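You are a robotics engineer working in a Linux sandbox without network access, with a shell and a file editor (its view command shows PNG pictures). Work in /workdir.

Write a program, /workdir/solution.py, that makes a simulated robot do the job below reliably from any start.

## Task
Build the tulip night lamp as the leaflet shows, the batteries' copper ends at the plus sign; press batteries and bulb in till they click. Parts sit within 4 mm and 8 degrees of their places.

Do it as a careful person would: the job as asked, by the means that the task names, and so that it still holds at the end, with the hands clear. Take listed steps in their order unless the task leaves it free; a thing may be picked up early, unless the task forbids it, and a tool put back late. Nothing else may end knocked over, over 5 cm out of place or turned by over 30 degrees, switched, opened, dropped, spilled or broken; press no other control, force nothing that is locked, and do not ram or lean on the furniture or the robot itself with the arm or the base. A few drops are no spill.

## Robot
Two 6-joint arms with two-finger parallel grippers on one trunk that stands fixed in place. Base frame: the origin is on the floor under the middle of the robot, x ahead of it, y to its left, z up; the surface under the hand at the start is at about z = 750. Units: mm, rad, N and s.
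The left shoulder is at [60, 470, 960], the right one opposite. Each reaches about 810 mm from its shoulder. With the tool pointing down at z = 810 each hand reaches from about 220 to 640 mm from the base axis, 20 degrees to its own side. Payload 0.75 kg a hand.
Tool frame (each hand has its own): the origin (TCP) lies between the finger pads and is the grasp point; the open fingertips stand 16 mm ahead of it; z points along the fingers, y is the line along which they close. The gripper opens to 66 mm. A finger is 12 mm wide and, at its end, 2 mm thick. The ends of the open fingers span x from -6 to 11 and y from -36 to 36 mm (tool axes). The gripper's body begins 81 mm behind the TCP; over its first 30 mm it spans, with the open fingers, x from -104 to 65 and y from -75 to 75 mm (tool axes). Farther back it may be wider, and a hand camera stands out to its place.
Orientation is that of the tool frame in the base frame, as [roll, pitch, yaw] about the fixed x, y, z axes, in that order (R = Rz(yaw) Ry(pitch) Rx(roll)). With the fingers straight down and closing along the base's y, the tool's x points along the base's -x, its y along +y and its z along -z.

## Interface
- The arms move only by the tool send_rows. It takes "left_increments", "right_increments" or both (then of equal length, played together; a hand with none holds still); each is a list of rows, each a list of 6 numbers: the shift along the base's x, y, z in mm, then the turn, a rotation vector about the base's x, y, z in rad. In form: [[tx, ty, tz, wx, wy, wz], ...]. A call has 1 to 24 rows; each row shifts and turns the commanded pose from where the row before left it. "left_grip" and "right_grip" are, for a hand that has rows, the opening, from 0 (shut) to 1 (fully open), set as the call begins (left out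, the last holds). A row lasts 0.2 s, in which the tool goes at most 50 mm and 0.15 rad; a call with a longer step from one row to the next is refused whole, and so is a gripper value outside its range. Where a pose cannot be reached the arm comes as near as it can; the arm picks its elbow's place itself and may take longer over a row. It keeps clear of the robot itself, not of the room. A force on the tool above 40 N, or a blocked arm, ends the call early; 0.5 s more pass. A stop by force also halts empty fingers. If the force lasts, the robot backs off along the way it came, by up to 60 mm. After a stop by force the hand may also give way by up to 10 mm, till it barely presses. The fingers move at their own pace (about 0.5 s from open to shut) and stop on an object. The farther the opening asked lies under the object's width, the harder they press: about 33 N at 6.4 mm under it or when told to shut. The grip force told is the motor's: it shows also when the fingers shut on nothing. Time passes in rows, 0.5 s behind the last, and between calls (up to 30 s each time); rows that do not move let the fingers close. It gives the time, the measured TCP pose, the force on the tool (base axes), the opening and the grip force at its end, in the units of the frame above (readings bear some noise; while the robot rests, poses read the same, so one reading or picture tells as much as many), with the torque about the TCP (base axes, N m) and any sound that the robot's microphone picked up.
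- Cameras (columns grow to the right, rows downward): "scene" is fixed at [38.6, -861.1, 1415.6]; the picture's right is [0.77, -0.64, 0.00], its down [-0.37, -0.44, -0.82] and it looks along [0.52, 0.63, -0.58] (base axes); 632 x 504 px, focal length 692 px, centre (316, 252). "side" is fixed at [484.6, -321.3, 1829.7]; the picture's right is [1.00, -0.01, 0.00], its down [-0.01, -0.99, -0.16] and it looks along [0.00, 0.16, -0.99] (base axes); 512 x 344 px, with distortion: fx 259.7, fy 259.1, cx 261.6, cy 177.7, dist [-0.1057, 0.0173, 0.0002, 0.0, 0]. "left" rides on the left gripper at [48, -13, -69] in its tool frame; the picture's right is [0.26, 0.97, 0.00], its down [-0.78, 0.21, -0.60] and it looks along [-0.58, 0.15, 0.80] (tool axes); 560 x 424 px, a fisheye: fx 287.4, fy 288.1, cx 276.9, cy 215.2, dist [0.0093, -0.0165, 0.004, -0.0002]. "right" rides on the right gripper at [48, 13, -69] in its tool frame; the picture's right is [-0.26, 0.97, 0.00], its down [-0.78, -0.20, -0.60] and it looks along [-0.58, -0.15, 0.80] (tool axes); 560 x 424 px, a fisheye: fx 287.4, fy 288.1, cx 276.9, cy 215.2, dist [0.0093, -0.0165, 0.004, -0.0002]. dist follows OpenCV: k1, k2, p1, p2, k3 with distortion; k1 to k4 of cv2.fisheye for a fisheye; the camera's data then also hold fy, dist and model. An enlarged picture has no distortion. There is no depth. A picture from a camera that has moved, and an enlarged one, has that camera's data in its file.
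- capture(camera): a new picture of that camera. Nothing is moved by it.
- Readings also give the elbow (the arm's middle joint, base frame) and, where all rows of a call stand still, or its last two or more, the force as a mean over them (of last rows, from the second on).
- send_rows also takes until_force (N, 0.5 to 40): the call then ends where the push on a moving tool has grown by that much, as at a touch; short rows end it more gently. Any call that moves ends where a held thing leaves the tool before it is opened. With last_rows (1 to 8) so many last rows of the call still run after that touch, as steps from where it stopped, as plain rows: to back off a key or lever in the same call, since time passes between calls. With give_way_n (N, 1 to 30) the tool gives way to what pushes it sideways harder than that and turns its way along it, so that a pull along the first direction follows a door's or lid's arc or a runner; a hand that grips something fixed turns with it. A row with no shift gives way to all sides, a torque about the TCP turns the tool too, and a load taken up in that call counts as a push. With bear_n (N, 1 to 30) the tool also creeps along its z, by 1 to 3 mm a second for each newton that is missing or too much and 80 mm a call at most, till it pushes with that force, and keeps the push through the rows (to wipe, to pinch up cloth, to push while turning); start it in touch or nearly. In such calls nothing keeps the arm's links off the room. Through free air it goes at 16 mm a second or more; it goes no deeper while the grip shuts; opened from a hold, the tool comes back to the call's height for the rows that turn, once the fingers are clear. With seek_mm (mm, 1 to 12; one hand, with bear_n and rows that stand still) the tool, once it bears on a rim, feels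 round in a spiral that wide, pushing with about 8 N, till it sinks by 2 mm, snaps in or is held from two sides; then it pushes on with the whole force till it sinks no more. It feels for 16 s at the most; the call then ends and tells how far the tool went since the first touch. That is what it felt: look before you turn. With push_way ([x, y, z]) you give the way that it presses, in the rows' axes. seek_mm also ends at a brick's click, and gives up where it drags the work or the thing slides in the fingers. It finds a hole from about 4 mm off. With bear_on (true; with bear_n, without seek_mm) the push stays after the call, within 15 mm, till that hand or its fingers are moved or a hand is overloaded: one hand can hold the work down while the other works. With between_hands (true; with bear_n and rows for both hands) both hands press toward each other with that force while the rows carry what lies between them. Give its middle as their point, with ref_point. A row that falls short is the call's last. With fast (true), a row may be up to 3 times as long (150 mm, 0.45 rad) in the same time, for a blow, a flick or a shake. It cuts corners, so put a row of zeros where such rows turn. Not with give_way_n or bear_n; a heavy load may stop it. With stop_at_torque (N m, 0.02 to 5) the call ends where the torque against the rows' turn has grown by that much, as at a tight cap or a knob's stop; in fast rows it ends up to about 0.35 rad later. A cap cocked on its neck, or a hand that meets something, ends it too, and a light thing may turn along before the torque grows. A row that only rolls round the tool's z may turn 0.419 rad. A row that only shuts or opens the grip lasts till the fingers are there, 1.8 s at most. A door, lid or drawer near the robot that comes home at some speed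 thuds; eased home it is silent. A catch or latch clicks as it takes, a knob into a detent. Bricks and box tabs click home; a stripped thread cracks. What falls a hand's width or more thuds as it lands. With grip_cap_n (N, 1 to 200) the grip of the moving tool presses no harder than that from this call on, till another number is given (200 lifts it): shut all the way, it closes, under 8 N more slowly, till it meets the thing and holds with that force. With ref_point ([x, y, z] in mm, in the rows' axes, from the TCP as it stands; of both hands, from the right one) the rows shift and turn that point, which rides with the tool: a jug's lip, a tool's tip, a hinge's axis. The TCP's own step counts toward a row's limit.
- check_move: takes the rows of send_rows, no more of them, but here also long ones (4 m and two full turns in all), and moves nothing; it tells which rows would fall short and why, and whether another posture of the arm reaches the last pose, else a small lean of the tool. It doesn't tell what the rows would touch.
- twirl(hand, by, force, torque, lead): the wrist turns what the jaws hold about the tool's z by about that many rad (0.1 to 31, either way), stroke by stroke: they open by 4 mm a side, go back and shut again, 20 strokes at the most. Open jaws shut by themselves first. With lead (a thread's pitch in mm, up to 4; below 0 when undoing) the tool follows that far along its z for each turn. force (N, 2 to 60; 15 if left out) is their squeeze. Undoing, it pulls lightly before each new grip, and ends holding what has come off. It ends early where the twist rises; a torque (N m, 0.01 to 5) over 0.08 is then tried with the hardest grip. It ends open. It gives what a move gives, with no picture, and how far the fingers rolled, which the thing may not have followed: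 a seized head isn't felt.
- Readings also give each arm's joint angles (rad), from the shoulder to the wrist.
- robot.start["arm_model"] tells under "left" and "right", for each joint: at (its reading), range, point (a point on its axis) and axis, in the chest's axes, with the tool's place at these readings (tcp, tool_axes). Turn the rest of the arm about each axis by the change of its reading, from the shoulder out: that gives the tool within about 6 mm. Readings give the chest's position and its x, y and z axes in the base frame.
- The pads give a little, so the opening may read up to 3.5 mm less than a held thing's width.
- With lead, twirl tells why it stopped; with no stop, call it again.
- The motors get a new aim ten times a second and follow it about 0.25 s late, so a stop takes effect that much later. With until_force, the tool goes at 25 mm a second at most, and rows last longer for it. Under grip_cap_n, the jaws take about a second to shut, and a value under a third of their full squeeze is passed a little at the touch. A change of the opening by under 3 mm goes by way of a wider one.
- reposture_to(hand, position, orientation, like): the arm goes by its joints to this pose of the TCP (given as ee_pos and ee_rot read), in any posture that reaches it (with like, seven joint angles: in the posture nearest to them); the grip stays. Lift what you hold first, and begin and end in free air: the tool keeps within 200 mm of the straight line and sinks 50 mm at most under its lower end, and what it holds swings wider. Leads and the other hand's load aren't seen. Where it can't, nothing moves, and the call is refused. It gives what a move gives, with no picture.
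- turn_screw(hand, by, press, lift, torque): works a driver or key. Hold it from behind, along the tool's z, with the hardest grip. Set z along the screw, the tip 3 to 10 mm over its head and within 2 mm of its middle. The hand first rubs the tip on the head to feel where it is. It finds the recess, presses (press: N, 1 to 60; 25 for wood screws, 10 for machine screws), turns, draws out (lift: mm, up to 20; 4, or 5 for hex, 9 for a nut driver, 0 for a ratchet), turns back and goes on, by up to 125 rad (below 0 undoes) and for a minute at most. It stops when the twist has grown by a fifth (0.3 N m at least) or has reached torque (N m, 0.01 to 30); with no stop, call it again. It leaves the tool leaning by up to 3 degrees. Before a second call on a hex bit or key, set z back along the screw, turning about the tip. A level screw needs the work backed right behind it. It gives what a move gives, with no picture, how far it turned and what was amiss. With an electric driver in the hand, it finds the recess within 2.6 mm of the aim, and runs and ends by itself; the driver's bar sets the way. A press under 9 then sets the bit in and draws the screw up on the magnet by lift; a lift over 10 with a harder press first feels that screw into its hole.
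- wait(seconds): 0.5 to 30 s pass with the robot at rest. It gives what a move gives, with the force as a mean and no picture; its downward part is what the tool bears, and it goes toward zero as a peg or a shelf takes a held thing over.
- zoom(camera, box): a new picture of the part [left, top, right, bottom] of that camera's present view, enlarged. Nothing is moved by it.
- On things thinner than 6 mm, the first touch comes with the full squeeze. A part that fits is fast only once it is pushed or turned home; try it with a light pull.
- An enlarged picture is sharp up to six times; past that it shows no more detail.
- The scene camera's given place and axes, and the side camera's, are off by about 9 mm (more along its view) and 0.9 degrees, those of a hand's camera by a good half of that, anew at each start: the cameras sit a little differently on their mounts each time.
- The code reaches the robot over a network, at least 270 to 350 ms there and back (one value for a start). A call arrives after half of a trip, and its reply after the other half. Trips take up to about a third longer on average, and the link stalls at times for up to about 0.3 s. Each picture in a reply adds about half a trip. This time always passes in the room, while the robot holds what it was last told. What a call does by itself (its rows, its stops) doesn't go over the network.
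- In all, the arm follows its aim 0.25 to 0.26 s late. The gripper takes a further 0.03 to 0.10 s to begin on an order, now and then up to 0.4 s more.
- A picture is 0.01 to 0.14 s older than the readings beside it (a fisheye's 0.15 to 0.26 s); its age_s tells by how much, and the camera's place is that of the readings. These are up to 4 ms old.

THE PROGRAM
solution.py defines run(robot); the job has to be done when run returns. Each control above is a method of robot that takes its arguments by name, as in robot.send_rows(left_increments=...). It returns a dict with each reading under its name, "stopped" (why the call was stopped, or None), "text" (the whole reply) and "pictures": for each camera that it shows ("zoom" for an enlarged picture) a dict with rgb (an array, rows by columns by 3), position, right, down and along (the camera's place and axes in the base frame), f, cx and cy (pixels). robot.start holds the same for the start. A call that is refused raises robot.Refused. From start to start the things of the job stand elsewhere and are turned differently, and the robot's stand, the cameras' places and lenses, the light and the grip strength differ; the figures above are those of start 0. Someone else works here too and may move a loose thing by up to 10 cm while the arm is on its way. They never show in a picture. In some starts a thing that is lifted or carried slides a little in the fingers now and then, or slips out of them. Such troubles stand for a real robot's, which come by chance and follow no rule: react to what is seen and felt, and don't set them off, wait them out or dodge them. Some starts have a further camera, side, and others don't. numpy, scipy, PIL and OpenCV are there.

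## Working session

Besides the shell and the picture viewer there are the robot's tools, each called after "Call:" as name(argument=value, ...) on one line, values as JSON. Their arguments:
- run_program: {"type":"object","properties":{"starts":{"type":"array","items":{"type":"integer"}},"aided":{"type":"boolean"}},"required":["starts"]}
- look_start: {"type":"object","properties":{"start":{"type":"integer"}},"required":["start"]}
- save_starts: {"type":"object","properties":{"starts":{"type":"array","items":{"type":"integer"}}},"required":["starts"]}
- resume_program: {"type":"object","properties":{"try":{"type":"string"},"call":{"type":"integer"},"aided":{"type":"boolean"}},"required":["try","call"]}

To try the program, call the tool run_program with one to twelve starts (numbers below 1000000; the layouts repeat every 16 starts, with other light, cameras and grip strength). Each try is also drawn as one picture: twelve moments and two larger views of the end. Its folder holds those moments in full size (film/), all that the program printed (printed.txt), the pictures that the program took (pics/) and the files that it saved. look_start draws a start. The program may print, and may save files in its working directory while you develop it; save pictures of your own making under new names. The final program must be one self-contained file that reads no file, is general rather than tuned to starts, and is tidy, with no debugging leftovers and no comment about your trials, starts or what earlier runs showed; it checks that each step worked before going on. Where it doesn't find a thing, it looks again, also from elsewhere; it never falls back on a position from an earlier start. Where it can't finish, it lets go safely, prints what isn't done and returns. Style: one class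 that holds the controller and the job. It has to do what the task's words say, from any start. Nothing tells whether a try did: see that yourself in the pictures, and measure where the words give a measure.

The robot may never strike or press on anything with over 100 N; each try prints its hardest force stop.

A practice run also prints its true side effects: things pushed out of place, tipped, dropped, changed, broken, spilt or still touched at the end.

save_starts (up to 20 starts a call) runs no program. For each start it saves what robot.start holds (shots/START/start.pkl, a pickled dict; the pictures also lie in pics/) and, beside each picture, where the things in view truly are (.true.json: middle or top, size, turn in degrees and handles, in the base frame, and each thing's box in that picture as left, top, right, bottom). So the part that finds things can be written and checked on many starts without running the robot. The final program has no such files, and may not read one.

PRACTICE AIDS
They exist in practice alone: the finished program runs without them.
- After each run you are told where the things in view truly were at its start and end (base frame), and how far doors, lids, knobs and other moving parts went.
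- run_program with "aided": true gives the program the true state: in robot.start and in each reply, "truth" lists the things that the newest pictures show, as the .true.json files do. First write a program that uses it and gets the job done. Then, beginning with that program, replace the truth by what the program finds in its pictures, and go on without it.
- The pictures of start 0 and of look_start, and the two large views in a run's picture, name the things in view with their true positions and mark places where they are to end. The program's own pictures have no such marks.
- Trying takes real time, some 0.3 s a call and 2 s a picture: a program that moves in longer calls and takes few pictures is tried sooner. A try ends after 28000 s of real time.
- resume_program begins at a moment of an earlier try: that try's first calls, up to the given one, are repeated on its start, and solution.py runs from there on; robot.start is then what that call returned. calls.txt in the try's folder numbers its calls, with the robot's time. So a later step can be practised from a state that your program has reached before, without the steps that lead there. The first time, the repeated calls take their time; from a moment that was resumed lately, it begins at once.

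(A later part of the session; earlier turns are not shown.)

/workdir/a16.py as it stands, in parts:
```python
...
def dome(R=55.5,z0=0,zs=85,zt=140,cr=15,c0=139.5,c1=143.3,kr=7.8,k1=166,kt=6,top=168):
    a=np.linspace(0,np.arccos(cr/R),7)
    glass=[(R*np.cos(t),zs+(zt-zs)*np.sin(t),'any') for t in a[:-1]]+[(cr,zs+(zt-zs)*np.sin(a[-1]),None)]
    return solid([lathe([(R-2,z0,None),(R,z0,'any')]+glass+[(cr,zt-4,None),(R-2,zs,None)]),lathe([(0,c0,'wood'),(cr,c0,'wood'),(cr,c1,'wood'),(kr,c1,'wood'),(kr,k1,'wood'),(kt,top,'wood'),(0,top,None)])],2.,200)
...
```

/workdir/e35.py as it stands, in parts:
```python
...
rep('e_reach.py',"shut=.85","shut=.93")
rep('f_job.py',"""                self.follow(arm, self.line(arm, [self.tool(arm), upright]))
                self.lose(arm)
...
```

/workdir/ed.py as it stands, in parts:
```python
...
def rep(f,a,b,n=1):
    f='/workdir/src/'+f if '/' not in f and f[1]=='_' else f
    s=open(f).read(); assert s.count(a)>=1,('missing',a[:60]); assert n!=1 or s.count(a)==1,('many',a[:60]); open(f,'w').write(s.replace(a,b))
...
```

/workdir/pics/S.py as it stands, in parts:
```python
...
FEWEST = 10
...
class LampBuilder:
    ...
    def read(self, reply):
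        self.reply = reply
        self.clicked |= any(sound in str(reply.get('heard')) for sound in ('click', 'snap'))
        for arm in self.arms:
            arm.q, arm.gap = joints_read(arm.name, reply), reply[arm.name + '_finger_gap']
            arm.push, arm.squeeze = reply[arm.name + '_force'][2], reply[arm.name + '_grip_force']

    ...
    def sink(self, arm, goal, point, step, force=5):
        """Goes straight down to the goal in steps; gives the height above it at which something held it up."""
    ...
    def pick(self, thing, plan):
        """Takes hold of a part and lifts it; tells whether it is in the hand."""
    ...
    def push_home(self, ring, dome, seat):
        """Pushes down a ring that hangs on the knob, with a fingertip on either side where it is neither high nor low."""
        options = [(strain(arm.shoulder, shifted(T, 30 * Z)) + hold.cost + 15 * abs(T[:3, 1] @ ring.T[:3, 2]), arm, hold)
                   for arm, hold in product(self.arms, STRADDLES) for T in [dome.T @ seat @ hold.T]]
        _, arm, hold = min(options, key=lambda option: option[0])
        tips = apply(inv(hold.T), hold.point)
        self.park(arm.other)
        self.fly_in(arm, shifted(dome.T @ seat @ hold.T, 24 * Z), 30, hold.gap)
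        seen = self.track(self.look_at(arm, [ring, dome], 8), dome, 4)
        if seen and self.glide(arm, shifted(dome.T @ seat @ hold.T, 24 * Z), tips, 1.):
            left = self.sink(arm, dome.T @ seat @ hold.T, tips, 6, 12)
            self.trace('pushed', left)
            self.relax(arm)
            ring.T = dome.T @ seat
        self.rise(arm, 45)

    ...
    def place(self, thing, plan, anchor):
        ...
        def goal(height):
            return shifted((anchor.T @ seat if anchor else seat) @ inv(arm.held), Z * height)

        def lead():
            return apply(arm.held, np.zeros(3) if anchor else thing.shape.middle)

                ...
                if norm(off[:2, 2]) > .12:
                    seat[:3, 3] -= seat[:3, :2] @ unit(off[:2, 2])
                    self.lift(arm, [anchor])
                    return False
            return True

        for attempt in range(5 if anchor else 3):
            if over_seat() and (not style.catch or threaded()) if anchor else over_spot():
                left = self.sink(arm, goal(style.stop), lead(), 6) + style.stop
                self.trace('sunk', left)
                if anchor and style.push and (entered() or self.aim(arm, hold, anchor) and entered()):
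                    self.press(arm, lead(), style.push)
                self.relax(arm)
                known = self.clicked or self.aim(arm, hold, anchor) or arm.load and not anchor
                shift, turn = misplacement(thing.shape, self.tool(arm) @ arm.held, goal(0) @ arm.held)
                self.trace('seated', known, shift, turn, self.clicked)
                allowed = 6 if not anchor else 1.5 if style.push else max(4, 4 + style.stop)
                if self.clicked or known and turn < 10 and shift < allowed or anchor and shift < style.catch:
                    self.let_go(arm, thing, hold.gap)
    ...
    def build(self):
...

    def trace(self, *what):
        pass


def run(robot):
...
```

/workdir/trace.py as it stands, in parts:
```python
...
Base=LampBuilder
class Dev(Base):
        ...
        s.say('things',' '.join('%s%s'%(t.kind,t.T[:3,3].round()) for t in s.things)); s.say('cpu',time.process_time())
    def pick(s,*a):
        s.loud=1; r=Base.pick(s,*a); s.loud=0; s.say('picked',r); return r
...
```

```bash
cd /workdir; cat src/a_base.py src/b_solid.py src/c_parts.py
```

```text
"""Builds the tulip night lamp: batteries, deck, bulb, tulips, dome and bow ring go onto the foot.

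Each hand first calibrates its joints and camera on things of known shape. Every part is then found by
its colour, posed by fitting its outline, gripped, measured again in the hand and steered to its place.
Lengths are in mm, angles in rad, and poses are 4 x 4 matrices in the base frame.
"""
from functools import lru_cache
from itertools import product
from types import SimpleNamespace as Record

import cv2
import numpy as np
from numpy.linalg import inv, norm
from scipy.linalg import block_diag
from scipy.ndimage import distance_transform_edt
from scipy.optimize import least_squares
from scipy.spatial import ConvexHull
from scipy.spatial.transform import Rotation

# ---------------------------------------------------------------- poses

X, Y, Z = np.eye(3)
DOWN = np.diag([-1., 1., -1.])
TABLE = 750.


def unit(v):
    return v / (norm(v, axis=-1, keepdims=True) + 1e-12)


def rot(vector):
    return cv2.Rodrigues(np.asarray(vector, float))[0]


def rotvec(R):
    return Rotation.from_matrix(R).as_rotvec()


def pose(R=np.eye(3), p=(0, 0, 0)):
    T = np.eye(4)
    T[:3, :3], T[:3, 3] = R, p
    return T


def apply(T, points):
    return np.asarray(points, float) @ T[:3, :3].T + T[:3, 3]


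def shifted(T, by):
    return T + pose(np.eye(3), by) - np.eye(4)


def swung(T, point, by):
    """The pose turned about a point by a rotation vector."""
    return pose(rot(by), point) @ shifted(T, -point)


def twist(x):
    """The pose of six numbers: a shift and a rotation vector."""
    return pose(rot(x[3:]), x[:3])


def untwist(T):
    return np.r_[T[:3, 3], rotvec(T[:3, :3])]


def step_between(A, B):
    """The shift and the turn, in the base's axes, that take one pose to the other."""
    return np.r_[B[:3, 3] - A[:3, 3], rotvec(B[:3, :3] @ A[:3, :3].T)]


def between(A, B, share):
    step = step_between(A, B) * share
    return pose(rot(step[3:]) @ A[:3, :3], A[:3, 3] + step[:3])


def spin(by):
    return pose(rot(Z * by))


def spins(count, period=2 * np.pi):
    return [spin(period * k / count) for k in range(count)]


def frame(z, x=X):
    """The rotation with that z axis whose x axis is nearest to x."""
    z = unit(np.asarray(z, float))
    y = np.cross(z, x)
    y = unit(y if norm(y) > 1e-6 else np.cross(z, Y + Z / 2))
    return np.stack([np.cross(y, z), y, z], 1)


def angle(a, b):
    return np.arccos(np.clip(unit(a) @ unit(b), -1, 1))


def yaw_of(T):
    return np.arctan2(T[1, 0], T[0, 0])


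def wrap(a, period=2 * np.pi):
    return (a + period / 2) % period - period / 2


# ---------------------------------------------------------------- the arms

SHOULDERS = {'right': np.array([60., -470., 960.]), 'left': np.array([60., 470., 960.])}
JOINT_SIGNS = {'right': np.ones(6), 'left': np.array([-1, 1, 1, -1, 1, -1])}
UPPER_ARM, FOREARM, HAND, REACH = np.array([59.55, 0., 300.]), 300., 199.7, 600.
FLANGE = np.array([[0., 0., 1.], [0., 1., 0.], [-1., 0., 0.]])
LOWEST = np.array([-1.9, -1.2, .3, -2.7, .2, -2.95])
HIGHEST = np.array([1.9, 1.15, 2.85, 2.7, 2.1, 2.95])
STIFFNESS = np.array([150, 270, 220, 45, 135, 45]) * 1000.


def chain(shoulder, q):
    """The tool's pose at the joint angles q, with each joint's axis and a point on it."""
    waist = rot(Z * q[0])
    elbow = shoulder + waist @ rot(Y * q[1]) @ UPPER_ARM
    forearm = waist @ rot(Y * (q[1] + q[2] - np.pi / 2))
    wrist = elbow + forearm[:, 0] * FOREARM
    rolled = forearm @ rot(X * q[3])
    flange = rolled @ rot(Y * q[4]) @ rot(X * q[5])
    axes = np.array([Z, waist[:, 1], waist[:, 1], forearm[:, 0], rolled[:, 1], flange[:, 0]])
    points = np.array([shoulder, shoulder, elbow, wrist, wrist, wrist])
    return pose(flange @ FLANGE, wrist + flange[:, 0] * HAND), axes, points


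def forward(shoulder, q):
    return chain(shoulder, q)[0]


def jacobian(shoulder, q, point=None):
    """How a point that rides with the tool, and the tool's axes, move with each joint."""
    T, axes, points = chain(shoulder, q)
    return np.vstack([np.cross(axes, (T[:3, 3] if point is None else point) - points).T, axes.T])


def inverse(shoulder, T):
    """The joint angles for a tool pose, or for many, elbow up; one out of reach gives an almost straight arm."""
    x, y, z = np.moveaxis(T[..., :3, 3] - HAND * T[..., :3, 2] - shoulder, -1, 0)
    upper = norm(UPPER_ARM)
    d = np.clip(np.sqrt(x * x + y * y + z * z), 30, REACH)
    rise = np.arctan2(z, np.hypot(x, y))
    at_shoulder = np.arccos((upper ** 2 + d * d - FOREARM ** 2) / (2 * upper * d))
    at_wrist = np.arccos((FOREARM ** 2 + d * d - upper ** 2) / (2 * FOREARM * d))
    q0 = np.arctan2(y, x)
    q1 = np.pi / 2 - rise - at_shoulder - np.arctan2(UPPER_ARM[0], UPPER_ARM[2])
    q2 = np.pi / 2 - q1 - rise + at_wrist
    forearm = Rotation.from_euler('ZY', np.stack([q0, at_wrist - rise], -1)).as_matrix()
    M = np.swapaxes(forearm, -1, -2) @ T[..., :3, :3] @ FLANGE.T
    return np.stack([q0, q1, q2, np.arctan2(M[..., 1, 0], -M[..., 2, 0]), np.arccos(np.clip(M[..., 0, 0], -1, 1)),
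                     np.arctan2(M[..., 0, 1], M[..., 0, 2])], -1)


def joints_read(hand, reply):
    """The joint angles that best agree with both the coarse joint readings and the finer pose reading."""
    q = np.delete(reply[hand + '_joint angles'], 2) * JOINT_SIGNS[hand]
    told = pose(Rotation.from_euler('xyz', reply[hand + '_ee_rot']).as_matrix(), reply[hand + '_ee_pos'])
    weights = 1 / np.array([.12, .12, .12, .002, .002, .002])
    system = np.vstack([jacobian(SHOULDERS[hand], q) * weights[:, None], np.eye(6) / .00053])
    miss = step_between(forward(SHOULDERS[hand], q), told)
    return q + np.linalg.lstsq(system, np.r_[miss * weights, np.zeros(6)], rcond=None)[0]

# ---------------------------------------------------------------- solids and their outlines

CELLS = 5


def piece(kind, outline, T, height=0., merges=False):
    """A polygon [(a, b, colour of the side that follows)], anticlockwise, turned or drawn along z."""
    corners = np.array([p[:2] for p in outline], float)
    low, high = corners.min(0) - 1, corners.max(0) + 1
    filled = np.zeros((((high - low) * CELLS).astype(int) + 1)[::-1], np.uint8)
    cv2.fillPoly(filled, [np.round((corners - low) * CELLS * 16).astype(np.int32)], 1, shift=4)
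    if kind == 'lathe':
        centre, radius = Z * (low[1] + high[1]) / 2, np.hypot(high[0], (high[1] - low[1]) / 2)
        filled[:, :CELLS] = filled[:, CELLS:CELLS + 1] * (low[0] == -1)
    else:
        centre, radius = np.r_[low + high, height] / 2, norm(np.r_[high - low, height]) / 2
    outer, inner = (cv2.distanceTransform(image, cv2.DIST_L2, 5) for image in (1 - filled, filled))
    sides = np.roll(corners, -1, 0) - corners
    return Record(kind=kind, corners=corners, colours=[p[2] for p in outline], T=T, back=inv(T), height=height,
                  merges=merges, grid=(outer - inner + filled) / CELLS, low=low, centre=apply(T, centre),
                  radius=radius, lengths=norm(sides, axis=1), along=unit(sides),
                  normals=unit(sides)[:, ::-1] * (1, -1))


def lathe(profile, T=np.eye(4), merges=False):
    return piece('lathe', profile, T, merges=merges)


def prism(outline, colour, height, T=np.eye(4), merges=True):
    return piece('prism', [(a, b, colour) for a, b in outline], T, height, merges)


def box(low, high, colour, merges=True):
    (x0, y0, z0), (x1, y1, z1) = np.minimum(low, high), np.maximum(low, high)
    return prism([(x0, y0), (x1, y0), (x1, y1), (x0, y1)], colour, z1 - z0, pose(p=Z * z0), merges)


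def distance(part, points):
    """How far points lie outside a piece; inside it, the figure is negative."""
    x, y, z = np.moveaxis(apply(part.back, points), -1, 0)
    a, b = (np.hypot(x, y), z) if part.kind == 'lathe' else (x, y)
    a, b = (a - part.low[0]) * CELLS, (b - part.low[1]) * CELLS
    i, j = np.clip(a, 0, part.grid.shape[1] - 1), np.clip(b, 0, part.grid.shape[0] - 1)
    d = part.grid[(j + .5).astype(int), (i + .5).astype(int)]
    beyond = np.hypot(a - i, b - j) / CELLS
    d = np.where(beyond > 0, np.hypot(d, beyond), d)
    if part.kind == 'lathe':
        return d
    over = abs(z - part.height / 2) - part.height / 2
    return np.where((d > 0) & (over > 0), np.hypot(d, over), np.maximum(d, over))


def pierced(part, points, rays, steps, among):
    """Which of the rays from the points enter a piece."""
    hit = among & (norm(np.cross(part.centre - points, rays), axis=1) < part.radius)
    hit[hit] = (distance(part, points[hit, None] + rays[hit, None] * steps[:, None]) < -.09).any(1)
    return hit


def spread(a, b, step):
    n = max(1, int(round(norm(b - a) / step)))
    return a + (b - a) * ((np.arange(n) + .5) / n)[:, None]


def turned(v, a):
    return np.stack([v[..., 0] * np.cos(a), v[..., 0] * np.sin(a), v[..., 1] + 0 * a], -1)


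def lathe_edges(part, eye, step):
    """Yields points, tangents, outward directions and the inner colour of the edges facing the eye."""
    for i, (r, z) in enumerate(part.corners):
        before, after = part.colours[i - 1], part.colours[i]
        if r > 0 and (before or after):
            n = max(16, int(2 * np.pi * r / step))
            a = np.arange(n) * 2 * np.pi / n
            points, tangents = turned(part.corners[i], a), turned(X[:2], a + np.pi / 2)
            rays = unit(eye - points)
            f0, f1 = ((turned(part.normals[k], a) * rays).sum(1) for k in (i - 1, i))
            convex = part.along[i - 1] @ part.normals[i] > 0
            crease = (f0 > .1) & (f1 > .1) & (before != after) & bool(before and after)
            for keep, way, colour in (((f0 > 0) & (f1 <= 0) & convex | crease, part.along[i - 1], before),
                                      ((f1 > 0) & (f0 <= 0) & convex, -part.along[i], after)):
                if colour:
                    yield points[keep], tangents[keep], turned(way, a)[keep], colour
        nr, nz = part.normals[i]
        cosine = (nr * r - nz * (eye[2] - z)) / (nr * np.hypot(eye[0], eye[1]) + 1e-9)
        if after and nr > .05 and abs(cosine) < 1:
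            flat = spread(part.corners[i], part.corners[i] + part.along[i] * part.lengths[i], step)
            for side in (-1, 1):
                a = np.full(len(flat), np.arctan2(eye[1], eye[0]) + side * np.arccos(cosine))
                yield turned(flat, a), turned(part.along[i], a), turned(part.normals[i], a), after


def prism_edges(part, eye, step):
    facing = ((eye[:2] - part.corners) * part.normals).sum(1) > 0
    caps = ((0., eye[2] < 0, -Z), (part.height, eye[2] > part.height, Z))
    for i, corner in enumerate(part.corners):
        a, along, out = np.r_[corner, 0], np.r_[part.along[i], 0], np.r_[part.normals[i], 0]
        lines = [(a + Z * z, a + Z * z + along * part.lengths[i], along, out if seen else normal)
                 for z, seen, normal in caps if seen != facing[i]]
        if facing[i] != facing[i - 1] and part.height > 1:
            lines.append((a, a + Z * part.height, Z, -along if facing[i] else np.r_[part.along[i - 1], 0]))
        for start, end, tangent, way in lines if part.colours[i] else ():
            points = spread(start, end, step)
            yield points, np.tile(tangent, (len(points), 1)), np.tile(way, (len(points), 1)), part.colours[i]


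def opaque(shape):
    return [part for part in shape.pieces if 'glass' not in part.colours]


def outline(shape, eye, others=()):
    """The edges of a shape that can be seen from the eye, past the others [(shape, its pose)]."""
    found, eye = [], np.linalg.solve(shape.squash, eye)
    for part in shape.pieces:
        trace = lathe_edges if part.kind == 'lathe' else prism_edges
        for points, tangents, ways, colour in trace(part, apply(part.back, eye), shape.step):
            R = part.T[:3, :3].T
            found.append((apply(part.T, points), tangents @ R, ways @ R, np.full(len(points), colour, 'U8'),
                          np.full(len(points), part.merges)))
    points, tangents, ways, colours, merges = (np.concatenate(column) for column in zip(*found))
    rays = unit(eye - points)
    ways = unit(np.cross(rays, tangents)) * np.sign((np.cross(rays, tangents) * ways).sum(1))[:, None]
    steps = np.geomspace(.8, 2 * shape.radius, 32)
    keep = np.ones(len(points), bool)
    for part in shape.pieces:
        keep &= ~pierced(part, points + .1 * ways, rays, steps, keep)
        if part.merges:
            keep &= ~pierced(part, points + .5 * ways, -rays, steps - .8, merges & (colours == part.colours[1]))
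    for other, T in others:
        for part in opaque(other):
            keep &= ~pierced(part, apply(inv(T), points), rays @ T[:3, :3], np.geomspace(1.5, 160, 64), keep)
    return (*(vectors[keep] @ shape.squash for vectors in (points, tangents, ways)), colours[keep])

# ---------------------------------------------------------------- the things on the table

ROUND = 36
PLUS = (35.3, 2.6, 10.7)
RACK = np.array([(x, 41, 8) for x in (-75, 0, 75)])
DECK_HOLES = [rot(Z * a) @ X * 20.1 for a in np.radians([90, 210, 330])]


def solid(pieces, step=2., fuzz=0., turns=1, sign=None, rests=(), marks=(), headings=1):
    """A shape, and what tells it in a picture.

    step spaces the points of its outline and fuzz tells how ragged its pink edges are. It looks the same after
    each of so many turns about z. sign is the colour, radius and place of its most telling patch, rests are
    the ways it can lie on the table, each with the number of headings to try, and marks are coloured points
    that tell which of so many headings it has.
    """
    skin = []
    for part in pieces:
        sides = zip(part.corners, np.roll(part.corners, -1, 0))
        a, b = np.vstack([part.corners] + [spread(start, end, 15) for start, end in sides]).T
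        if part.kind == 'lathe':
            skin += [apply(part.T @ turn, np.c_[a, 0 * a, b]) for turn in spins(12)]
        else:
            skin += [apply(part.T, np.c_[a, b, 0 * a + z]) for z in (0, part.height)]
    skin = np.vstack(skin)
    hull = skin[ConvexHull(skin).vertices]
    skin = skin[np.unique(np.round(skin / 8), axis=0, return_index=True)[1]]
    middle = (hull.min(0) + hull.max(0)) / 2
    return Record(pieces=pieces, step=step, fuzz=fuzz, turns=turns, sign=sign, rests=rests, marks=marks,
                  headings=headings, skin=skin, hull=hull, middle=middle, squash=np.eye(3),
                  radius=norm(hull - middle, axis=1).max())


def squashed(shape, way, share):
    """The shape pressed together along a direction, to a share of its width."""
    return Record(**{**vars(shape), 'squash': np.eye(3) - (1 - share) * np.outer(way, way)})


def standing(height, headings):
    return pose(p=Z * height), headings


def lying(height, rise):
    return pose(frame([np.cos(rise), 0, np.sin(rise)], Z), Z * height), 24


def foot_wall(colour):
    rim = [(66, 2.5), (66, 40.8), (64, 43), (58.9, 43), (56.9, 41.4)]
    inside = [(56.9, 30), (52.5, 30), (52.5, 10.7), (0, 10.7), (0, 0), (63.5, 0)]
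    return lathe([(r, z, colour) for r, z in rim] + [(r, z, None) for r, z in inside])


def foot_shape():
    pieces = [foot_wall('wood')]
    for y in (-21, 21):
        pieces.append(box((-26.1, y - 3.9, 10.7), (26.1, y + 3.9, 12.2), 'black'))
        for end in (-1, 1):
            pieces.append(box((26.1 * end, y - 7.2, 10.7), (28.9 * end, y + 7.2, 23.4), 'black'))
            pieces += [box((17.3 * end, y + 7.8 * side, 10.7), (22.7 * end, y + 9.9 * side, 20.9), 'black')
                       for side in (-1, 1)]
    arm = np.array([(5.4, -2), (5.4, 2), (2, 2)])
    plus = np.vstack([arm @ rot(Z * k * np.pi / 2)[:2, :2].T for k in range(4)]) + PLUS[:2]
    strips = [(x, y, 12.2) for x in (-12, -4, 4, 12) for y in (-21, 21)]
    return solid(pieces + [prism(plus, 'red', .2, pose(p=Z * 10.7))], sign=('wood', 60, Z * 30),
                 rests=[standing(0, 1)], marks=[('black', strips), ('red', [PLUS] * 8)], headings=120)


def closed_foot_shape():
    """The foot once the deck hides its inside; its wood looks pale through the dome."""
    return solid([foot_wall('pale')], turns=ROUND, sign=('wood', 60, Z * 30), rests=[standing(0, 1)])


def board_shape():
    pegs = [box((x - 3, y - 2, 8), (x + 3, y + 2, 14), None) for x in (-91, -51, -17, 23) for y in (-41, -59)]
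    pieces = [box((-120, -85, 0), (120, 85, 8), 'wood', False), box((-87, 29, 8), (87, 53, 28), 'wood'),
              box((73, -62, 8), (97, -38, 22), 'wood'), box((67, -10, 8), (83, 6, 16), None)]
    return solid(pieces + pegs, 4., sign=('wood', 95, Z * 8), rests=[standing(0, 24)],
                 marks=[('pink', [hole + 91 * Z for hole in RACK])], headings=2)


def leaflet_shape():
    slope = pose(frame([-.84, 0, .55], -Y))
    hem = piece('prism', [(-140, 0, 'white'), (140, 0, 'white'), (140, 120, None), (-140, 120, 'white')], slope, .5)
    return solid([hem, prism([(2, 0), (243, 0), (243, 352), (232, 352)], None, 280, pose(rot(X * np.pi / 2), Y * 140))], 6.)


def deck_shape():
    body = lathe([(2.2, 0, None), (56.1, 0, 'green'), (56.1, 4, 'green'), (27.8, 4, 'green'), (27.8, 24, 'green'),
                  (27, 24, None), (26, 24, None), (26, 17, None), (14, 17, None), (14, 24, None), (13, 24, 'green'),
                  (7.2, 24, 'gold'), (4.5, 24, 'green'), (2.2, 20.7, 'hole')])
    bush = [(2.2, 17, None), (6, 17, None), (6, 24, None), (4.3, 24, 'green'), (2.2, 20.7, 'hole')]
    return solid([body] + [lathe(bush, pose(p=hole)) for hole in DECK_HOLES], turns=3, sign=('green', 50, Z * 10),
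                 rests=[standing(4, 1)], marks=[('hole', [hole + Z * 21.5 for hole in DECK_HOLES])], headings=40)


def battery_shape():
    return solid([lathe([(0, -25, 'teal'), (6.7, -25, 'teal'), (7.05, -24.6, 'teal'), (7.05, 9.1, 'copper'),
                         (7.05, 23.2, 'copper'), (6.7, 23.6, 'any'), (0, 23.6, None)])],
                 1., turns=ROUND, sign=('teal', 10, Z * -8), rests=[lying(10, 0)])


def bulb_shape():
    return solid([lathe([(0, 0, 'gold'), (.9, 0, 'gold'), (2.05, 2, 'gold'), (2.05, 14.1, 'white'),
                         (6.45, 14.1, 'white'), (6.45, 25.9, 'white'), (5.9, 25.9, 'cream'), (8, 31.5, 'cream'),
                         (8, 40.4, 'cream'), (5, 45.2, 'cream'), (0, 45.2, None)])],
                 1., turns=ROUND, sign=('cream', 8, Z * 35), rests=[lying(8, .09)])


def tulip_shape():
    head = [(3.9, 75), (8.8, 80), (11.3, 85), (12.4, 91), (11.2, 97), (9.8, 102), (8.2, 105)]
    stem = [(0, 0), (.6, 0), (1.95, 2.5), (1.95, 69)]
    return solid([lathe([(r, z, 'stem') for r, z in stem] + [(r, z, 'pink') for r, z in head] + [(0, 105, None)])],
                 1., 1.2, ROUND, sign=('pink', 13, Z * 91), rests=[standing(7, 1), lying(4, .11)])


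def dome_shape():
    crown = [(55.5 * np.cos(a), 85.5 + 55.5 * np.sin(a), 'glass') for a in np.linspace(0, 1.08, 6)]
    return solid([lathe([(0, 0, None), (55.5, 0, 'glass')] + crown + [(15, 138.9, None), (0, 138.9, None)]),
                  lathe([(0, 139, 'wood'), (15, 139, 'wood'), (15, 142.7, 'wood'), (7.9, 142.7, 'wood'),
                         (7.9, 165.1, 'wood'), (5.8, 168, 'wood'), (0, 168, None)])],
                 turns=ROUND, sign=('knob', 13, Z * 150), rests=[(pose(rot(Y * .08), Z * 7), 8)])


def ring_shape():
    a = np.arange(16) * np.pi / 8
    loops = [prism(np.c_[x + 10.65 * np.cos(a), 9 + 7.5 * np.sin(a)], 'pink', 12.05,
                   pose(rot(X * np.pi / 2), Y * -11.65)) for x in (-11.8, 11.8)]
    tube = lathe([(8.75, 0, 'pink'), (13.55, 0, 'pink'), (13.55, 14, 'pink'), (8.75, 14, 'pink')], merges=True)
    flipped, on_bow = pose(rot(X * np.pi), Z * 16), pose(rot(X * np.pi / 2), Z * 24)
    return solid([tube] + loops, 1., sign=('pink', 20, (0, -8, 10)),
                 rests=[standing(4, 24), (flipped, 24), (on_bow, 24)])


SHAPES = {'foot': foot_shape(), 'lamp': closed_foot_shape(), 'board': board_shape(), 'deck': deck_shape(),
          'battery': battery_shape(), 'bulb': bulb_shape(), 'tulip': tulip_shape(), 'dome': dome_shape(),
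          'ring': ring_shape(), 'leaflet': leaflet_shape(),
          'stand': solid([box((-300, -560, 0), (190, 560, 835), None)]),
          'unseen': solid([box((620, -500, 0), (900, 500, 1150), None)])}
```

```bash
cd /workdir; cat src/d_vision.py
```

```text
# ---------------------------------------------------------------- pictures


def ramp(x, zero, one):
    return np.clip((x - zero) / (one - zero), 0, 1)


def band(x, a, b, c, d):
    return ramp(x, a, b) * ramp(x, d, c)


COLOURS = {
    'wood': lambda h, s, v: band(h, 14, 22, 42, 52) * ramp(s, .22, .36) * ramp(v, .08, .16),
    'pale': lambda h, s, v: band(h, 8, 18, 44, 56) * ramp(s, .07, .17) * ramp(v, .08, .16),
    'knob': lambda h, s, v: band(h, 14, 22, 40, 48) * ramp(s, .26, .55) * ramp(v, .12, .25),
    'black': lambda h, s, v: ramp(s + v, .8, .58),
    'red': lambda h, s, v: band(h, -20, -10, 8, 16) * ramp(s, .45, .6) * ramp(v, .12, .2),
    'green': lambda h, s, v: band(h, 75, 90, 130, 145) * ramp(s, .2, .32) * ramp(v, .05, .1),
    'stem': lambda h, s, v: band(h, 112, 128, 165, 178) * ramp(s, .2, .35) * ramp(v, .04, .09),
    'hole': lambda h, s, v: 1 - v,
    'teal': lambda h, s, v: band(h, 162, 174, 198, 210) * ramp(s, .22, .38) * ramp(v, .06, .12),
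    'copper': lambda h, s, v: band(h, 0, 8, 23, 29) * ramp(s, .42, .58) * ramp(v, .12, .22),
    'pink': lambda h, s, v: band(h, -48, -38, -14, -4) * ramp(s, .18, .3) * ramp(v, .1, .2),
    'gold': lambda h, s, v: band(h, 28, 36, 62, 75) * ramp(s, .22, .4) * ramp(v, .12, .22),
    'cream': lambda h, s, v: band(h, 36, 43, 65, 85) * band(s, .05, .12, .4, .55) * ramp(v, .25, .42),
    'white': lambda h, s, v: ramp(s, .2, .1) * ramp(v, .25, .42),
    'glass': lambda h, s, v: np.sqrt(v * (1 - s)),
    'any': lambda h, s, v: .6 + 0 * v,
}


def member(colour, rgb):
    """How well each pixel fits a colour's name, from 0 to 1."""
    h, s, v = cv2.split(cv2.cvtColor(rgb.astype(np.float32) / 255, cv2.COLOR_RGB2HSV))
    return COLOURS[colour](np.where(h > 270, h - 360, h), s, v).astype(np.float32)


def colour_gains(rgb):
    """The gains that take the cast out of a camera's greys."""
    pixels = cv2.GaussianBlur(rgb.astype(np.float32), (0, 0), 2).reshape(-1, 3)
    greys = pixels[(np.ptp(pixels, axis=1) < .2 * pixels.max(1)) & (pixels.max(1) > 25)]
    return np.median(greys.mean(1, keepdims=True) / greys, 0) * np.float32([1, 1.01, .99])


def tint(view, colour, blur):
    """Where a view shows a colour, blurred by so many pixels."""
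    key = colour, round(max(.6, blur), 1)
    if key not in view.tints:
        view.tints[key] = cv2.GaussianBlur(member(colour, view.tone) * (1 - view.mask), (0, 0), key[1])
    return view.tints[key]


def lens_of(picture):
    return Record(f=np.array([picture['f'], picture.get('fy', picture['f'])]),
                  centre=np.array([picture['cx'], picture['cy']]),
                  k=np.array(picture['dist']) if picture.get('model') == 'fisheye' else None)


def camera_of(picture):
    u, _, vt = np.linalg.svd(np.array([picture[axis] for axis in ('right', 'down', 'along')]).T)
    return pose(u @ vt, picture['position'])


def bend(k, t):
    return t * (1 + t ** 2 * (k[0] + t ** 2 * (k[1] + t ** 2 * (k[2] + t ** 2 * k[3]))))


def project(lens, points):
    """Pixels of points given in the camera's axes."""
    flat, depth = points[..., :2], points[..., 2:]
    if lens.k is None:
        return flat / np.maximum(depth, 1e-3) * lens.f + lens.centre
    r = norm(flat, axis=-1, keepdims=True) + 1e-9
    return flat / r * bend(lens.k, np.arctan2(r, depth)) * lens.f + lens.centre


def pixels_of(view, points):
    return project(view.lens, apply(inv(view.T), points))


def rays_of(view, pixels):
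    """Directions of sight, in the base frame."""
    flat = (np.asarray(pixels, float) - view.lens.centre) / view.lens.f
    r = norm(flat, axis=-1, keepdims=True) + 1e-9
    t = np.arctan(r) if view.lens.k is None else r - (bend(view.lens.k, r) - r)
    return np.concatenate([flat / r * np.sin(t), np.cos(t)], -1) @ view.T[:3, :3].T


def sample(image, pixels, outside=None):
    at = np.asarray(pixels, np.float32)
    border = dict(borderMode=cv2.BORDER_REPLICATE) if outside is None else dict(borderValue=outside)
    return cv2.remap(image, at[..., 0], at[..., 1], cv2.INTER_LINEAR, **border)


def covered(view, pixels):
    """Whether pixels lie outside the picture or behind the fingers."""
    return sample(view.mask, pixels, 1.) > .3


# ---------------------------------------------------------------- fitting a shape to pictures

FINEST = .7
SHEEN = 1.8
FEWEST = 10
ALIKE = 8
LEANING = [8, 8, 8, .2, .2, .2]


def find_edges(view, shape, T, reach, others):
    """For each point of the shape's outline, the likeliest edge within reach pixels across it."""
    seen = inv(view.T) @ T
    points, tangents, ways, colours = outline(shape, inv(seen)[:3, 3], [(s, inv(T) @ P) for s, P in others])
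    pixels = project(view.lens, apply(seen, points))
    keep = ~covered(view, pixels[None])[0] if len(points) else np.zeros(0, bool)
    if keep.sum() < 8:
        return None
    points, tangents, ways, colours, pixels = (a[keep] for a in (points, tangents, ways, colours, pixels))
    across = unit(project(view.lens, apply(seen, points + .05 * tangents)) - pixels)[:, ::-1] * (1, -1)
    across *= np.sign(((project(view.lens, apply(seen, points + .05 * ways)) - pixels) * across).sum(1))[:, None]
    sheen = int(2 * SHEEN / view.grain)
    offsets = np.arange(-int(2 * reach) - 7 - sheen, int(2 * reach) + 8) / 2
    tone = sample(view.tone, pixels[:, None] + across[:, None] * offsets[None, :, None])
    fits = np.zeros(tone.shape[:2], np.float32)
    for colour in set(colours):
        fits[colours == colour] = member(colour, tone[colours == colour])
    inside = np.maximum(fits, .45 * np.maximum.accumulate(fits, 1))
    tone, fits, inside, offsets = tone[:, sheen:], fits[:, sheen:], inside[:, sheen:], offsets[sheen:]
    slope = norm(tone[:, 7:-3] - tone[:, 3:-7], axis=2)
    worth = (slope / (slope + 12) * inside[:, :-10] * (1 - .7 * fits[:, 10:]))[:, 1:-1]
    worth *= (slope[:, 1:-1] >= slope[:, :-2]) & (slope[:, 1:-1] > slope[:, 2:])
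    offsets = offsets[6:-6]
    best, row = np.argmax(worth * np.exp(-.7 * (offsets / reach) ** 2), 1), np.arange(len(points))
    a, b, c = (slope[row, best + i] for i in range(3))
    offset = offsets[best] + np.clip(.25 * (a - c) / np.minimum(a - 2 * b + c, -1e-6), -.25, .25)
    return Record(points=points, across=across, colours=colours, worth=worth[row, best],
                  targets=pixels + across * offset[:, None])


def misfit(view, edges, T):
    """The edges' distances from the outline, and how these change with the shape's pose."""
    seen = inv(view.T) @ T
    pixels = project(view.lens, apply(seen, edges.points))
    moved = project(view.lens, apply(seen, edges.points + .01 * np.eye(3)[:, None]))
    G = ((moved - pixels) * edges.across).sum(2).T / .01
    return ((edges.targets - pixels) * edges.across).sum(1), np.hstack([G, np.cross(edges.points, G)])


def coarser(view, point, grain):
    """The view with pixels no finer than grain mm at the point; its own grain is told."""
    own = norm(point - view.T[:3, 3]) / view.lens.f[0]
    k = min(1., own / grain)
    tone, mask = (cv2.resize(image, None, fx=k, fy=k, interpolation=cv2.INTER_AREA)
                  for image in (view.tone, view.mask))
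    lens = Record(f=view.lens.f * k, centre=(view.lens.centre + .5) * k - .5, k=view.lens.k)
    return Record(lens=lens, T=view.T, tone=tone, mask=mask, tints={}, grain=own / k)


def fit(views, shape, T, error, spreads, others=(), pivot=np.eye(4)):
    """The shape's pose, as the first view has it, that best explains the edges in all the views.

    It is drawn toward the pose T, which is up to error mm off and is trusted to the six spreads along and about
    the axes of a pivot in its own frame. Each further camera may be a little off, and each view may swell or
    shrink the outline.
    """
    plays = [1e-3] + [1. if view.arm is views[0].arm else 3. for view in views[1:]]
    spreads = np.concatenate([spreads] + [[play, play, play, .5, .5] for play in plays])
    start, own = T, np.zeros((len(views), 5))
    trust = block_diag(pivot[:3, :3].T, pivot[:3, :3].T, np.eye(own.size))
    trust[:3, 3:6] = np.cross(pivot[:3, 3], pivot[:3, :3].T)
    trust /= spreads[:, None]
    for reach in [error, *np.geomspace(error, FINEST, 2 + int(1.6 * np.log(error / FINEST))), FINEST]:
        scaled = [coarser(view, apply(T, shape.middle), reach / 4) for view in views]
        found = [find_edges(view, shape, shifted(T, slip), max(2.5, (reach + shape.fuzz) / view.grain), others)
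                 for view, slip in zip(scaled, own[:, :3])]
        for width in (2.5, 1.5, 1.):
            off = inv(start) @ T
            rates = [trust @ block_diag(off[:3, :3], off[:3, :3], np.eye(own.size))]
            misses = [-np.r_[untwist(inv(pivot) @ off @ pivot), own.ravel()] / spreads]
            for i, (view, edges) in enumerate(zip(scaled, found)):
                if edges is None:
                    continue
                r, J = misfit(view, edges, shifted(T, own[i, :3]))
                fuzzy = (edges.colours == 'pink') & (shape.fuzz > 0)
                blur = np.hypot(1, fuzzy * shape.fuzz / view.grain)
                edges.good = (abs(r) < np.maximum(1.3 * blur, .45 / view.grain)) & (edges.worth > .07)
                swell = np.c_[~fuzzy, fuzzy] * blur[:, None]
                r -= swell @ own[i, 3:]
                weight = np.sqrt(np.minimum(3 * edges.worth, 1) / ALIKE) / (1 + (r / width / blur) ** 2) / blur
                rate = np.c_[J, np.kron(np.eye(len(views))[i], np.c_[J[:, :3] @ T[:3, :3].T, swell])]
                rates.append(rate * weight[:, None])
                misses.append(r * weight)
            rates = np.vstack(rates)
            doubt = inv(rates.T @ rates)
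            step = doubt @ rates.T @ np.concatenate(misses)
            T, own = T @ twist(step[:6]), own + step[6:].reshape(-1, 5)
    good, colours = (found[0].good, found[0].colours) if found[0] else np.zeros((2, 0))
    hits, counts = np.array([(good[colours == c].sum(), (colours == c).sum()) for c in set(colours)] or [(0, 0)]).T
    weakest = ((hits + FEWEST) / (counts + FEWEST)).min()
    return Record(T=T, view=views[0], share=hits.sum() / (len(good) + FEWEST) * min(1, .55 + weakest), weakest=weakest,
                  even=np.mean(hits / (counts + FEWEST)), count=len(good), doubt=doubt[:6, :6], edges=found, slips=own[:, :3], scaled=scaled)


def likeness(view, shape, poses, width):
    """How well the shape's colours fill its outline, for many poses that look much alike."""
    seen = inv(view.T) @ np.asarray(poses)
    points, _, ways, colours = outline(shape, inv(seen[len(seen) // 2])[:3, 3])
    pick = slice(None, None, max(1, len(points) // 120))
    points, ways, colours = points[pick], ways[pick], colours[pick]
    total = np.zeros(len(seen))
    for colour, sign in product(set(colours) - {'any'}, (1, -1)):
        at = (points - sign * width * ways)[colours == colour]
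        pixels = project(view.lens, np.einsum('kij,nj->kni', seen[:, :3, :3], at) + seen[:, None, :3, 3])
        total += sign * sample(tint(view, colour, width / 2 / view.grain), pixels, 0.).sum(1)
    return total / max(1, len(points))


def search(view, shape, starts, error, count=1, turn=0.):
    """The few poses at which the shape's colours match best, each within error mm and a turn of one of the starts."""
    middle = apply(starts[0], shape.middle)
    steps, scaled, found = np.linspace(-error, error, 11), coarser(view, middle, error / 16), []
    shifts = np.array(list(product(steps, steps, steps[2::3]))) @ frame(middle - view.T[:3, 3]).T
    for T in starts:
        poses = np.tile(T, (len(shifts), 1, 1))
        poses[:, :3, 3] += shifts
        scores = likeness(scaled, shape, poses, min(error / 4, 2.5 * shape.step))
        found.append((scores.max(), poses[scores.argmax()]))
    best = [T for _, T in sorted(found, key=lambda item: -item[0])[:count]]
    if error < 9:
        return best
    turns = {-2 * turn / 3, 0, 2 * turn / 3}
    return [search(view, shape, [swung(T, apply(T, shape.middle), Z * a) for a in turns], error / 3, 1, turn / 3)[0]
            for T in best]


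def turn_to_marks(view, shape, T):
    """The pose turned about its axis if that clearly brings the shape's marks onto their colours."""
    poses = T @ np.array(spins(shape.headings, 2 * np.pi / shape.turns))
    scaled, total = coarser(view, T[:3, 3], .5), 0
    for colour, points in shape.marks:
        pixels = pixels_of(scaled, np.array([apply(P, points) for P in poses]))
        total += sample(tint(scaled, colour, 1.5 / scaled.grain), pixels, 0.).sum(1)
    total[0] += .1 + .25 * np.ptp(total)
    return poses[np.argmax(total)]


def onto_stem_end(view, T, pinch, others):
    """A held tulip's pose, swung about the pinch till its tip is where the view shows the stem to end."""
    eye, heights = view.T[:3, 3], np.arange(-60, 36, .5)
    line, across = apply(T, heights[:, None] * Z), unit(np.cross(T[:3, 2], eye - pinch))
    pixels = pixels_of(view, np.array([line + across * side for side in (-3.2, -.4, 0, .4, 3.2)]))
    tone, unseen = sample(view.tone, pixels), covered(view, pixels).any(0)
    middle = tone[1:4].mean(0, keepdims=True)
    contrast = norm(tone[[0, 4]] - middle, axis=2).min(0)
    end = np.argmin(np.cumsum(member('stem', middle)[0] * contrast / (contrast + 8) * ~unseen - .2))
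    best = min((swung(T, pinch, across * a) for a in np.arange(-120, 121) * .003),
               key=lambda P: angle(P[:3, 3] - eye, line[end] - eye))
    sight = spread(best[:3, 3], eye, 3)[1:]
    hidden = any(distance(part, apply(inv(P), sight)).min() < 1.5 for shape, P in others for part in opaque(shape))
    return T if hidden or heights[end] > 33 or unseen[max(0, end - 3)] and heights[end] > 0 else best


def patches(view, colour, radius, level):
    """Places at a level where the view shows a patch of that colour and about that size, best first."""
    cell = max(2.5, radius / 8)
    xs, ys = np.arange(170, 700, cell), np.arange(-330, 330, cell) + view.T[1, 3]
    grid = np.stack(np.broadcast_arrays(xs[:, None], ys[None], level), -1)
    image = sample(tint(view, colour, .6), pixels_of(view, grid), 0.)
    inside, around = (cv2.GaussianBlur(image, (0, 0), k * radius / cell) for k in (.6, 1.5))
    score = inside - around
    peaks = np.argwhere((score > .04) & (score == cv2.dilate(score, np.ones((int(2 * radius / cell),) * 2))))
    return [grid[i, j] for i, j in sorted(peaks, key=lambda peak: -score[tuple(peak)])]


def tipped(shape, T):
    """The pose tipped about the shape's telling patch, in the ways in which it may lean on something."""
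    if shape.turns != ROUND:
        turns = [turn[:3, 0] * by for by, count in ((.33, 6), (.66, 10)) for turn in spins(count)]
    else:
        turns = [np.cross(T[:3, 2], Z) * by for by in (-.75, -.38, .38, .75)]
    return [swung(T, apply(T, shape.sign[2]), by) for by in turns]


def recognise(view, shape, starts, error, others, spreads, may_lean=False):
    """The best fit of a shape from any of the starts, which differ in heading; its marks then set the heading.

    A loose part that fits badly is also tried as if it leant on something, unless it is round and stands.
    """
    turn, reach = np.pi / len(starts) * (len(starts) > 1), 3 + shape.radius / 20
    found = search(view, shape, starts, error, 3, turn)
    results = [fit([view], shape, T, reach, spreads, others) for T in found]
    stands = shape.turns == ROUND and abs(starts[0][2, 2]) > .7
    if may_lean and not stands and max(result.share for result in results) < .78:
        leaning = [P for T in (starts if shape.turns == ROUND else found) for P in tipped(shape, T)]
        results += [fit([view], shape, T, 1.3 * reach, LEANING, others)
                    for T in search(view, shape, leaning, error, 4, turn)]
    best = max(results, key=lambda result: result.share + .04 * any(result is r for r in results[:len(found)]))
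    return fit([view], shape, turn_to_marks(view, shape, best.T), 2, spreads, others) if shape.marks else best


def unexplained(view, point, colour, others):
    """Whether none of the others is in front of a point, and none of that colour behind it."""
    eye = view.T[:3, 3]
    line = np.linspace(eye, point + (point - eye) * (point[2] - TABLE) / (eye[2] - point[2]), 200)
    for shape, T in others:
        alike = shape.sign and shape.sign[0] == colour.replace('knob', 'wood')
        points = apply(inv(T), line if alike else line[line[:, 2] >= point[2] + 15])
        if any(distance(part, points).min(initial=9) < (6 if alike else 1) for part in opaque(shape)):
            return False
    return True
```

```bash
cd /workdir; cat > e36.py <<'EOF'
from ed import *
rep('d_vision.py',"""    return Record(T=T, view=views[0], share=hits.sum() / (len(good) + FEWEST) * min(1, .55 + weakest), weakest=weakest,
                  even=np.mean(hits / (counts + FEWEST)), count=len(good), doubt=doubt[:6, :6], edges=found, slips=own[:, :3], scaled=scaled)
""","""    return Record(T=T, view=views[0], share=hits.sum() / (len(good) + FEWEST) * min(1, .55 + weakest),
                  edges=found, slips=own[:, :3], scaled=scaled,  # dev
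                  even=np.mean(hits / (counts + FEWEST)), count=len(good), doubt=doubt[:6, :6])
""")
rep('b_solid.py',"""        trace = lathe_edges if part.kind == 'lathe' else prism_edges
        for points, tangents, ways, colour in trace(part,""","""        edges_of = lathe_edges if part.kind == 'lathe' else prism_edges
        for points, tangents, ways, colour in edges_of(part,""")
rep('f_job.py',"""            left = self.sink(arm, dome.T @ seat @ hold.T, tips, 6, 12)
            self.trace('pushed', left)
""","""            self.sink(arm, dome.T @ seat @ hold.T, tips, 6, 12)
            self.trace('pushed', self.left)
""")
rep('f_job.py',"""                left = self.sink(arm, goal(style.stop), lead(), 6) + style.stop
                self.trace('sunk', left)
""","""                self.sink(arm, goal(style.stop), lead(), 6)
                self.trace('sunk', self.left + style.stop)
""")
rep('f_job.py',"""

    def trace(self, *what):
        pass""","")
EOF
python3 e36.py
cat > build.py <<'EOF'
import glob,sys,re
def source(dev=True):
    s='\n\n'.join(open(f).read().strip('\n')+'\n' for f in sorted(glob.glob('/workdir/src/*.py')))
    if not dev: s=''.join(l for l in s.splitlines(True) if not re.match(r'\s*self\.trace\(',l) and not l.endswith('# dev\n'))
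    return s
def load():
    import types
    m=types.ModuleType('S'); src=source()+'\nLampBuilder.trace=lambda *a:None\n'; open('/workdir/pics/S.py','w').write(src); exec(compile(src,'/workdir/pics/S.py','exec'),m.__dict__); return m
if __name__=='__main__':
    src=source(len(sys.argv)>1)
    if len(sys.argv)>1: src+='\n\n'+'\n'.join(open(f).read() for f in sys.argv[1:])
    compile(src,'solution.py','exec'); open('/workdir/solution.py','w').write(src)
EOF
python3 - <<'EOF'
s=open('/workdir/trace.py').read()
s=s.replace("    def pick(s,*a):","    def sink(s,*a):\n        s.left=Base.sink(s,*a); return s.left\n    def pick(s,*a):")
open('/workdir/trace.py','w').write(s)
EOF
cat > lint.py <<'EOF'
import ast,re,build,builtins
src=build.source(False); t=ast.parse(src)
for i,l in enumerate(src.split('\n'),1):
    if len(l)>120: print('long',i,len(l),l.strip()[:70])
    if l!=l.rstrip(): print('space',i)
loads={n.id for n in ast.walk(t) if isinstance(n,ast.Name) and isinstance(n.ctx,ast.Load)}; attrs={n.attr for n in ast.walk(t) if isinstance(n,ast.Attribute) and isinstance(n.ctx,ast.Load)}
glob=set(dir(builtins))
for n in t.body:
    names=[n.name] if isinstance(n,(ast.FunctionDef,ast.ClassDef)) else [(a.asname or a.name) for a in n.names] if isinstance(n,(ast.Import,ast.ImportFrom)) else [m.id for x in n.targets for m in ast.walk(x) if isinstance(m,ast.Name)] if isinstance(n,ast.Assign) else []
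    glob|=set(names)
    for k in names:
        if k not in loads and k!='run': print('unused global',k)
tops=[n for n in t.body if isinstance(n,ast.FunctionDef)]+[m for n in t.body if isinstance(n,ast.ClassDef) for m in n.body if isinstance(m,ast.FunctionDef)]
for f in tops:
    st={n.id for n in ast.walk(f) if isinstance(n,ast.Name) and isinstance(n.ctx,ast.Store)}|{a.arg for a in ast.walk(f) if isinstance(a,ast.arg)}|{n.name for n in ast.walk(f) if isinstance(n,ast.FunctionDef) and n is not f}
    ld={n.id for n in ast.walk(f) if isinstance(n,ast.Name) and isinstance(n.ctx,ast.Load)}
    for k in st-ld-{'_','self'}: print('unused',f.name,k)
    for k in ld-st-glob: print('undefined',f.name,k)
    for k in (st&glob)-{'_'}: print('shadows',f.name,k)
    if f.name not in loads|attrs|{'run','__init__'}: print('unused def',f.name)
    if f.end_lineno-f.lineno>40: print('big',f.name,f.end_lineno-f.lineno)
for n in ast.walk(t):
    if isinstance(n,ast.Call) and getattr(n.func,'id','')=='Record':
        for k in n.keywords:
            if k.arg and k.arg not in attrs: print('unused field',k.arg)
    if isinstance(n,ast.Attribute) and isinstance(n.ctx,ast.Store) and n.attr not in attrs: print('unused attr',n.attr)
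print(len(src.split('\n')),'lines')
EOF
python3 lint.py
```

```text
long 384 124 return solid([hem, prism([(2, 0), (243, 0), (243, 352), (232, 352)], N
long 1315 124 sighting = Record(arm=arm, q=q, seen=inv(self.camera(arm, q, arm.error
long 1316 121 return np.array([self.mismatch(sighting, arm.error + d * ERROR_SPREADS
long 1416 121 hidden = room(np.c_[line, np.linspace(.6 * thing.shape.radius, 5, 16)]
long 1483 125 for hold, gap, row, options in zip(ways, gaps, costs.reshape(len(ways)
long 1614 122 """Pushes down a ring that hangs on the knob, with a fingertip on eith
long 1615 121 options = [(strain(arm.shoulder, shifted(T, 30 * Z)) + hold.cost + 15 
shadows piece outline
shadows prism outline
big fit 42
undefined run trouble
big place 67
1887 lines
```

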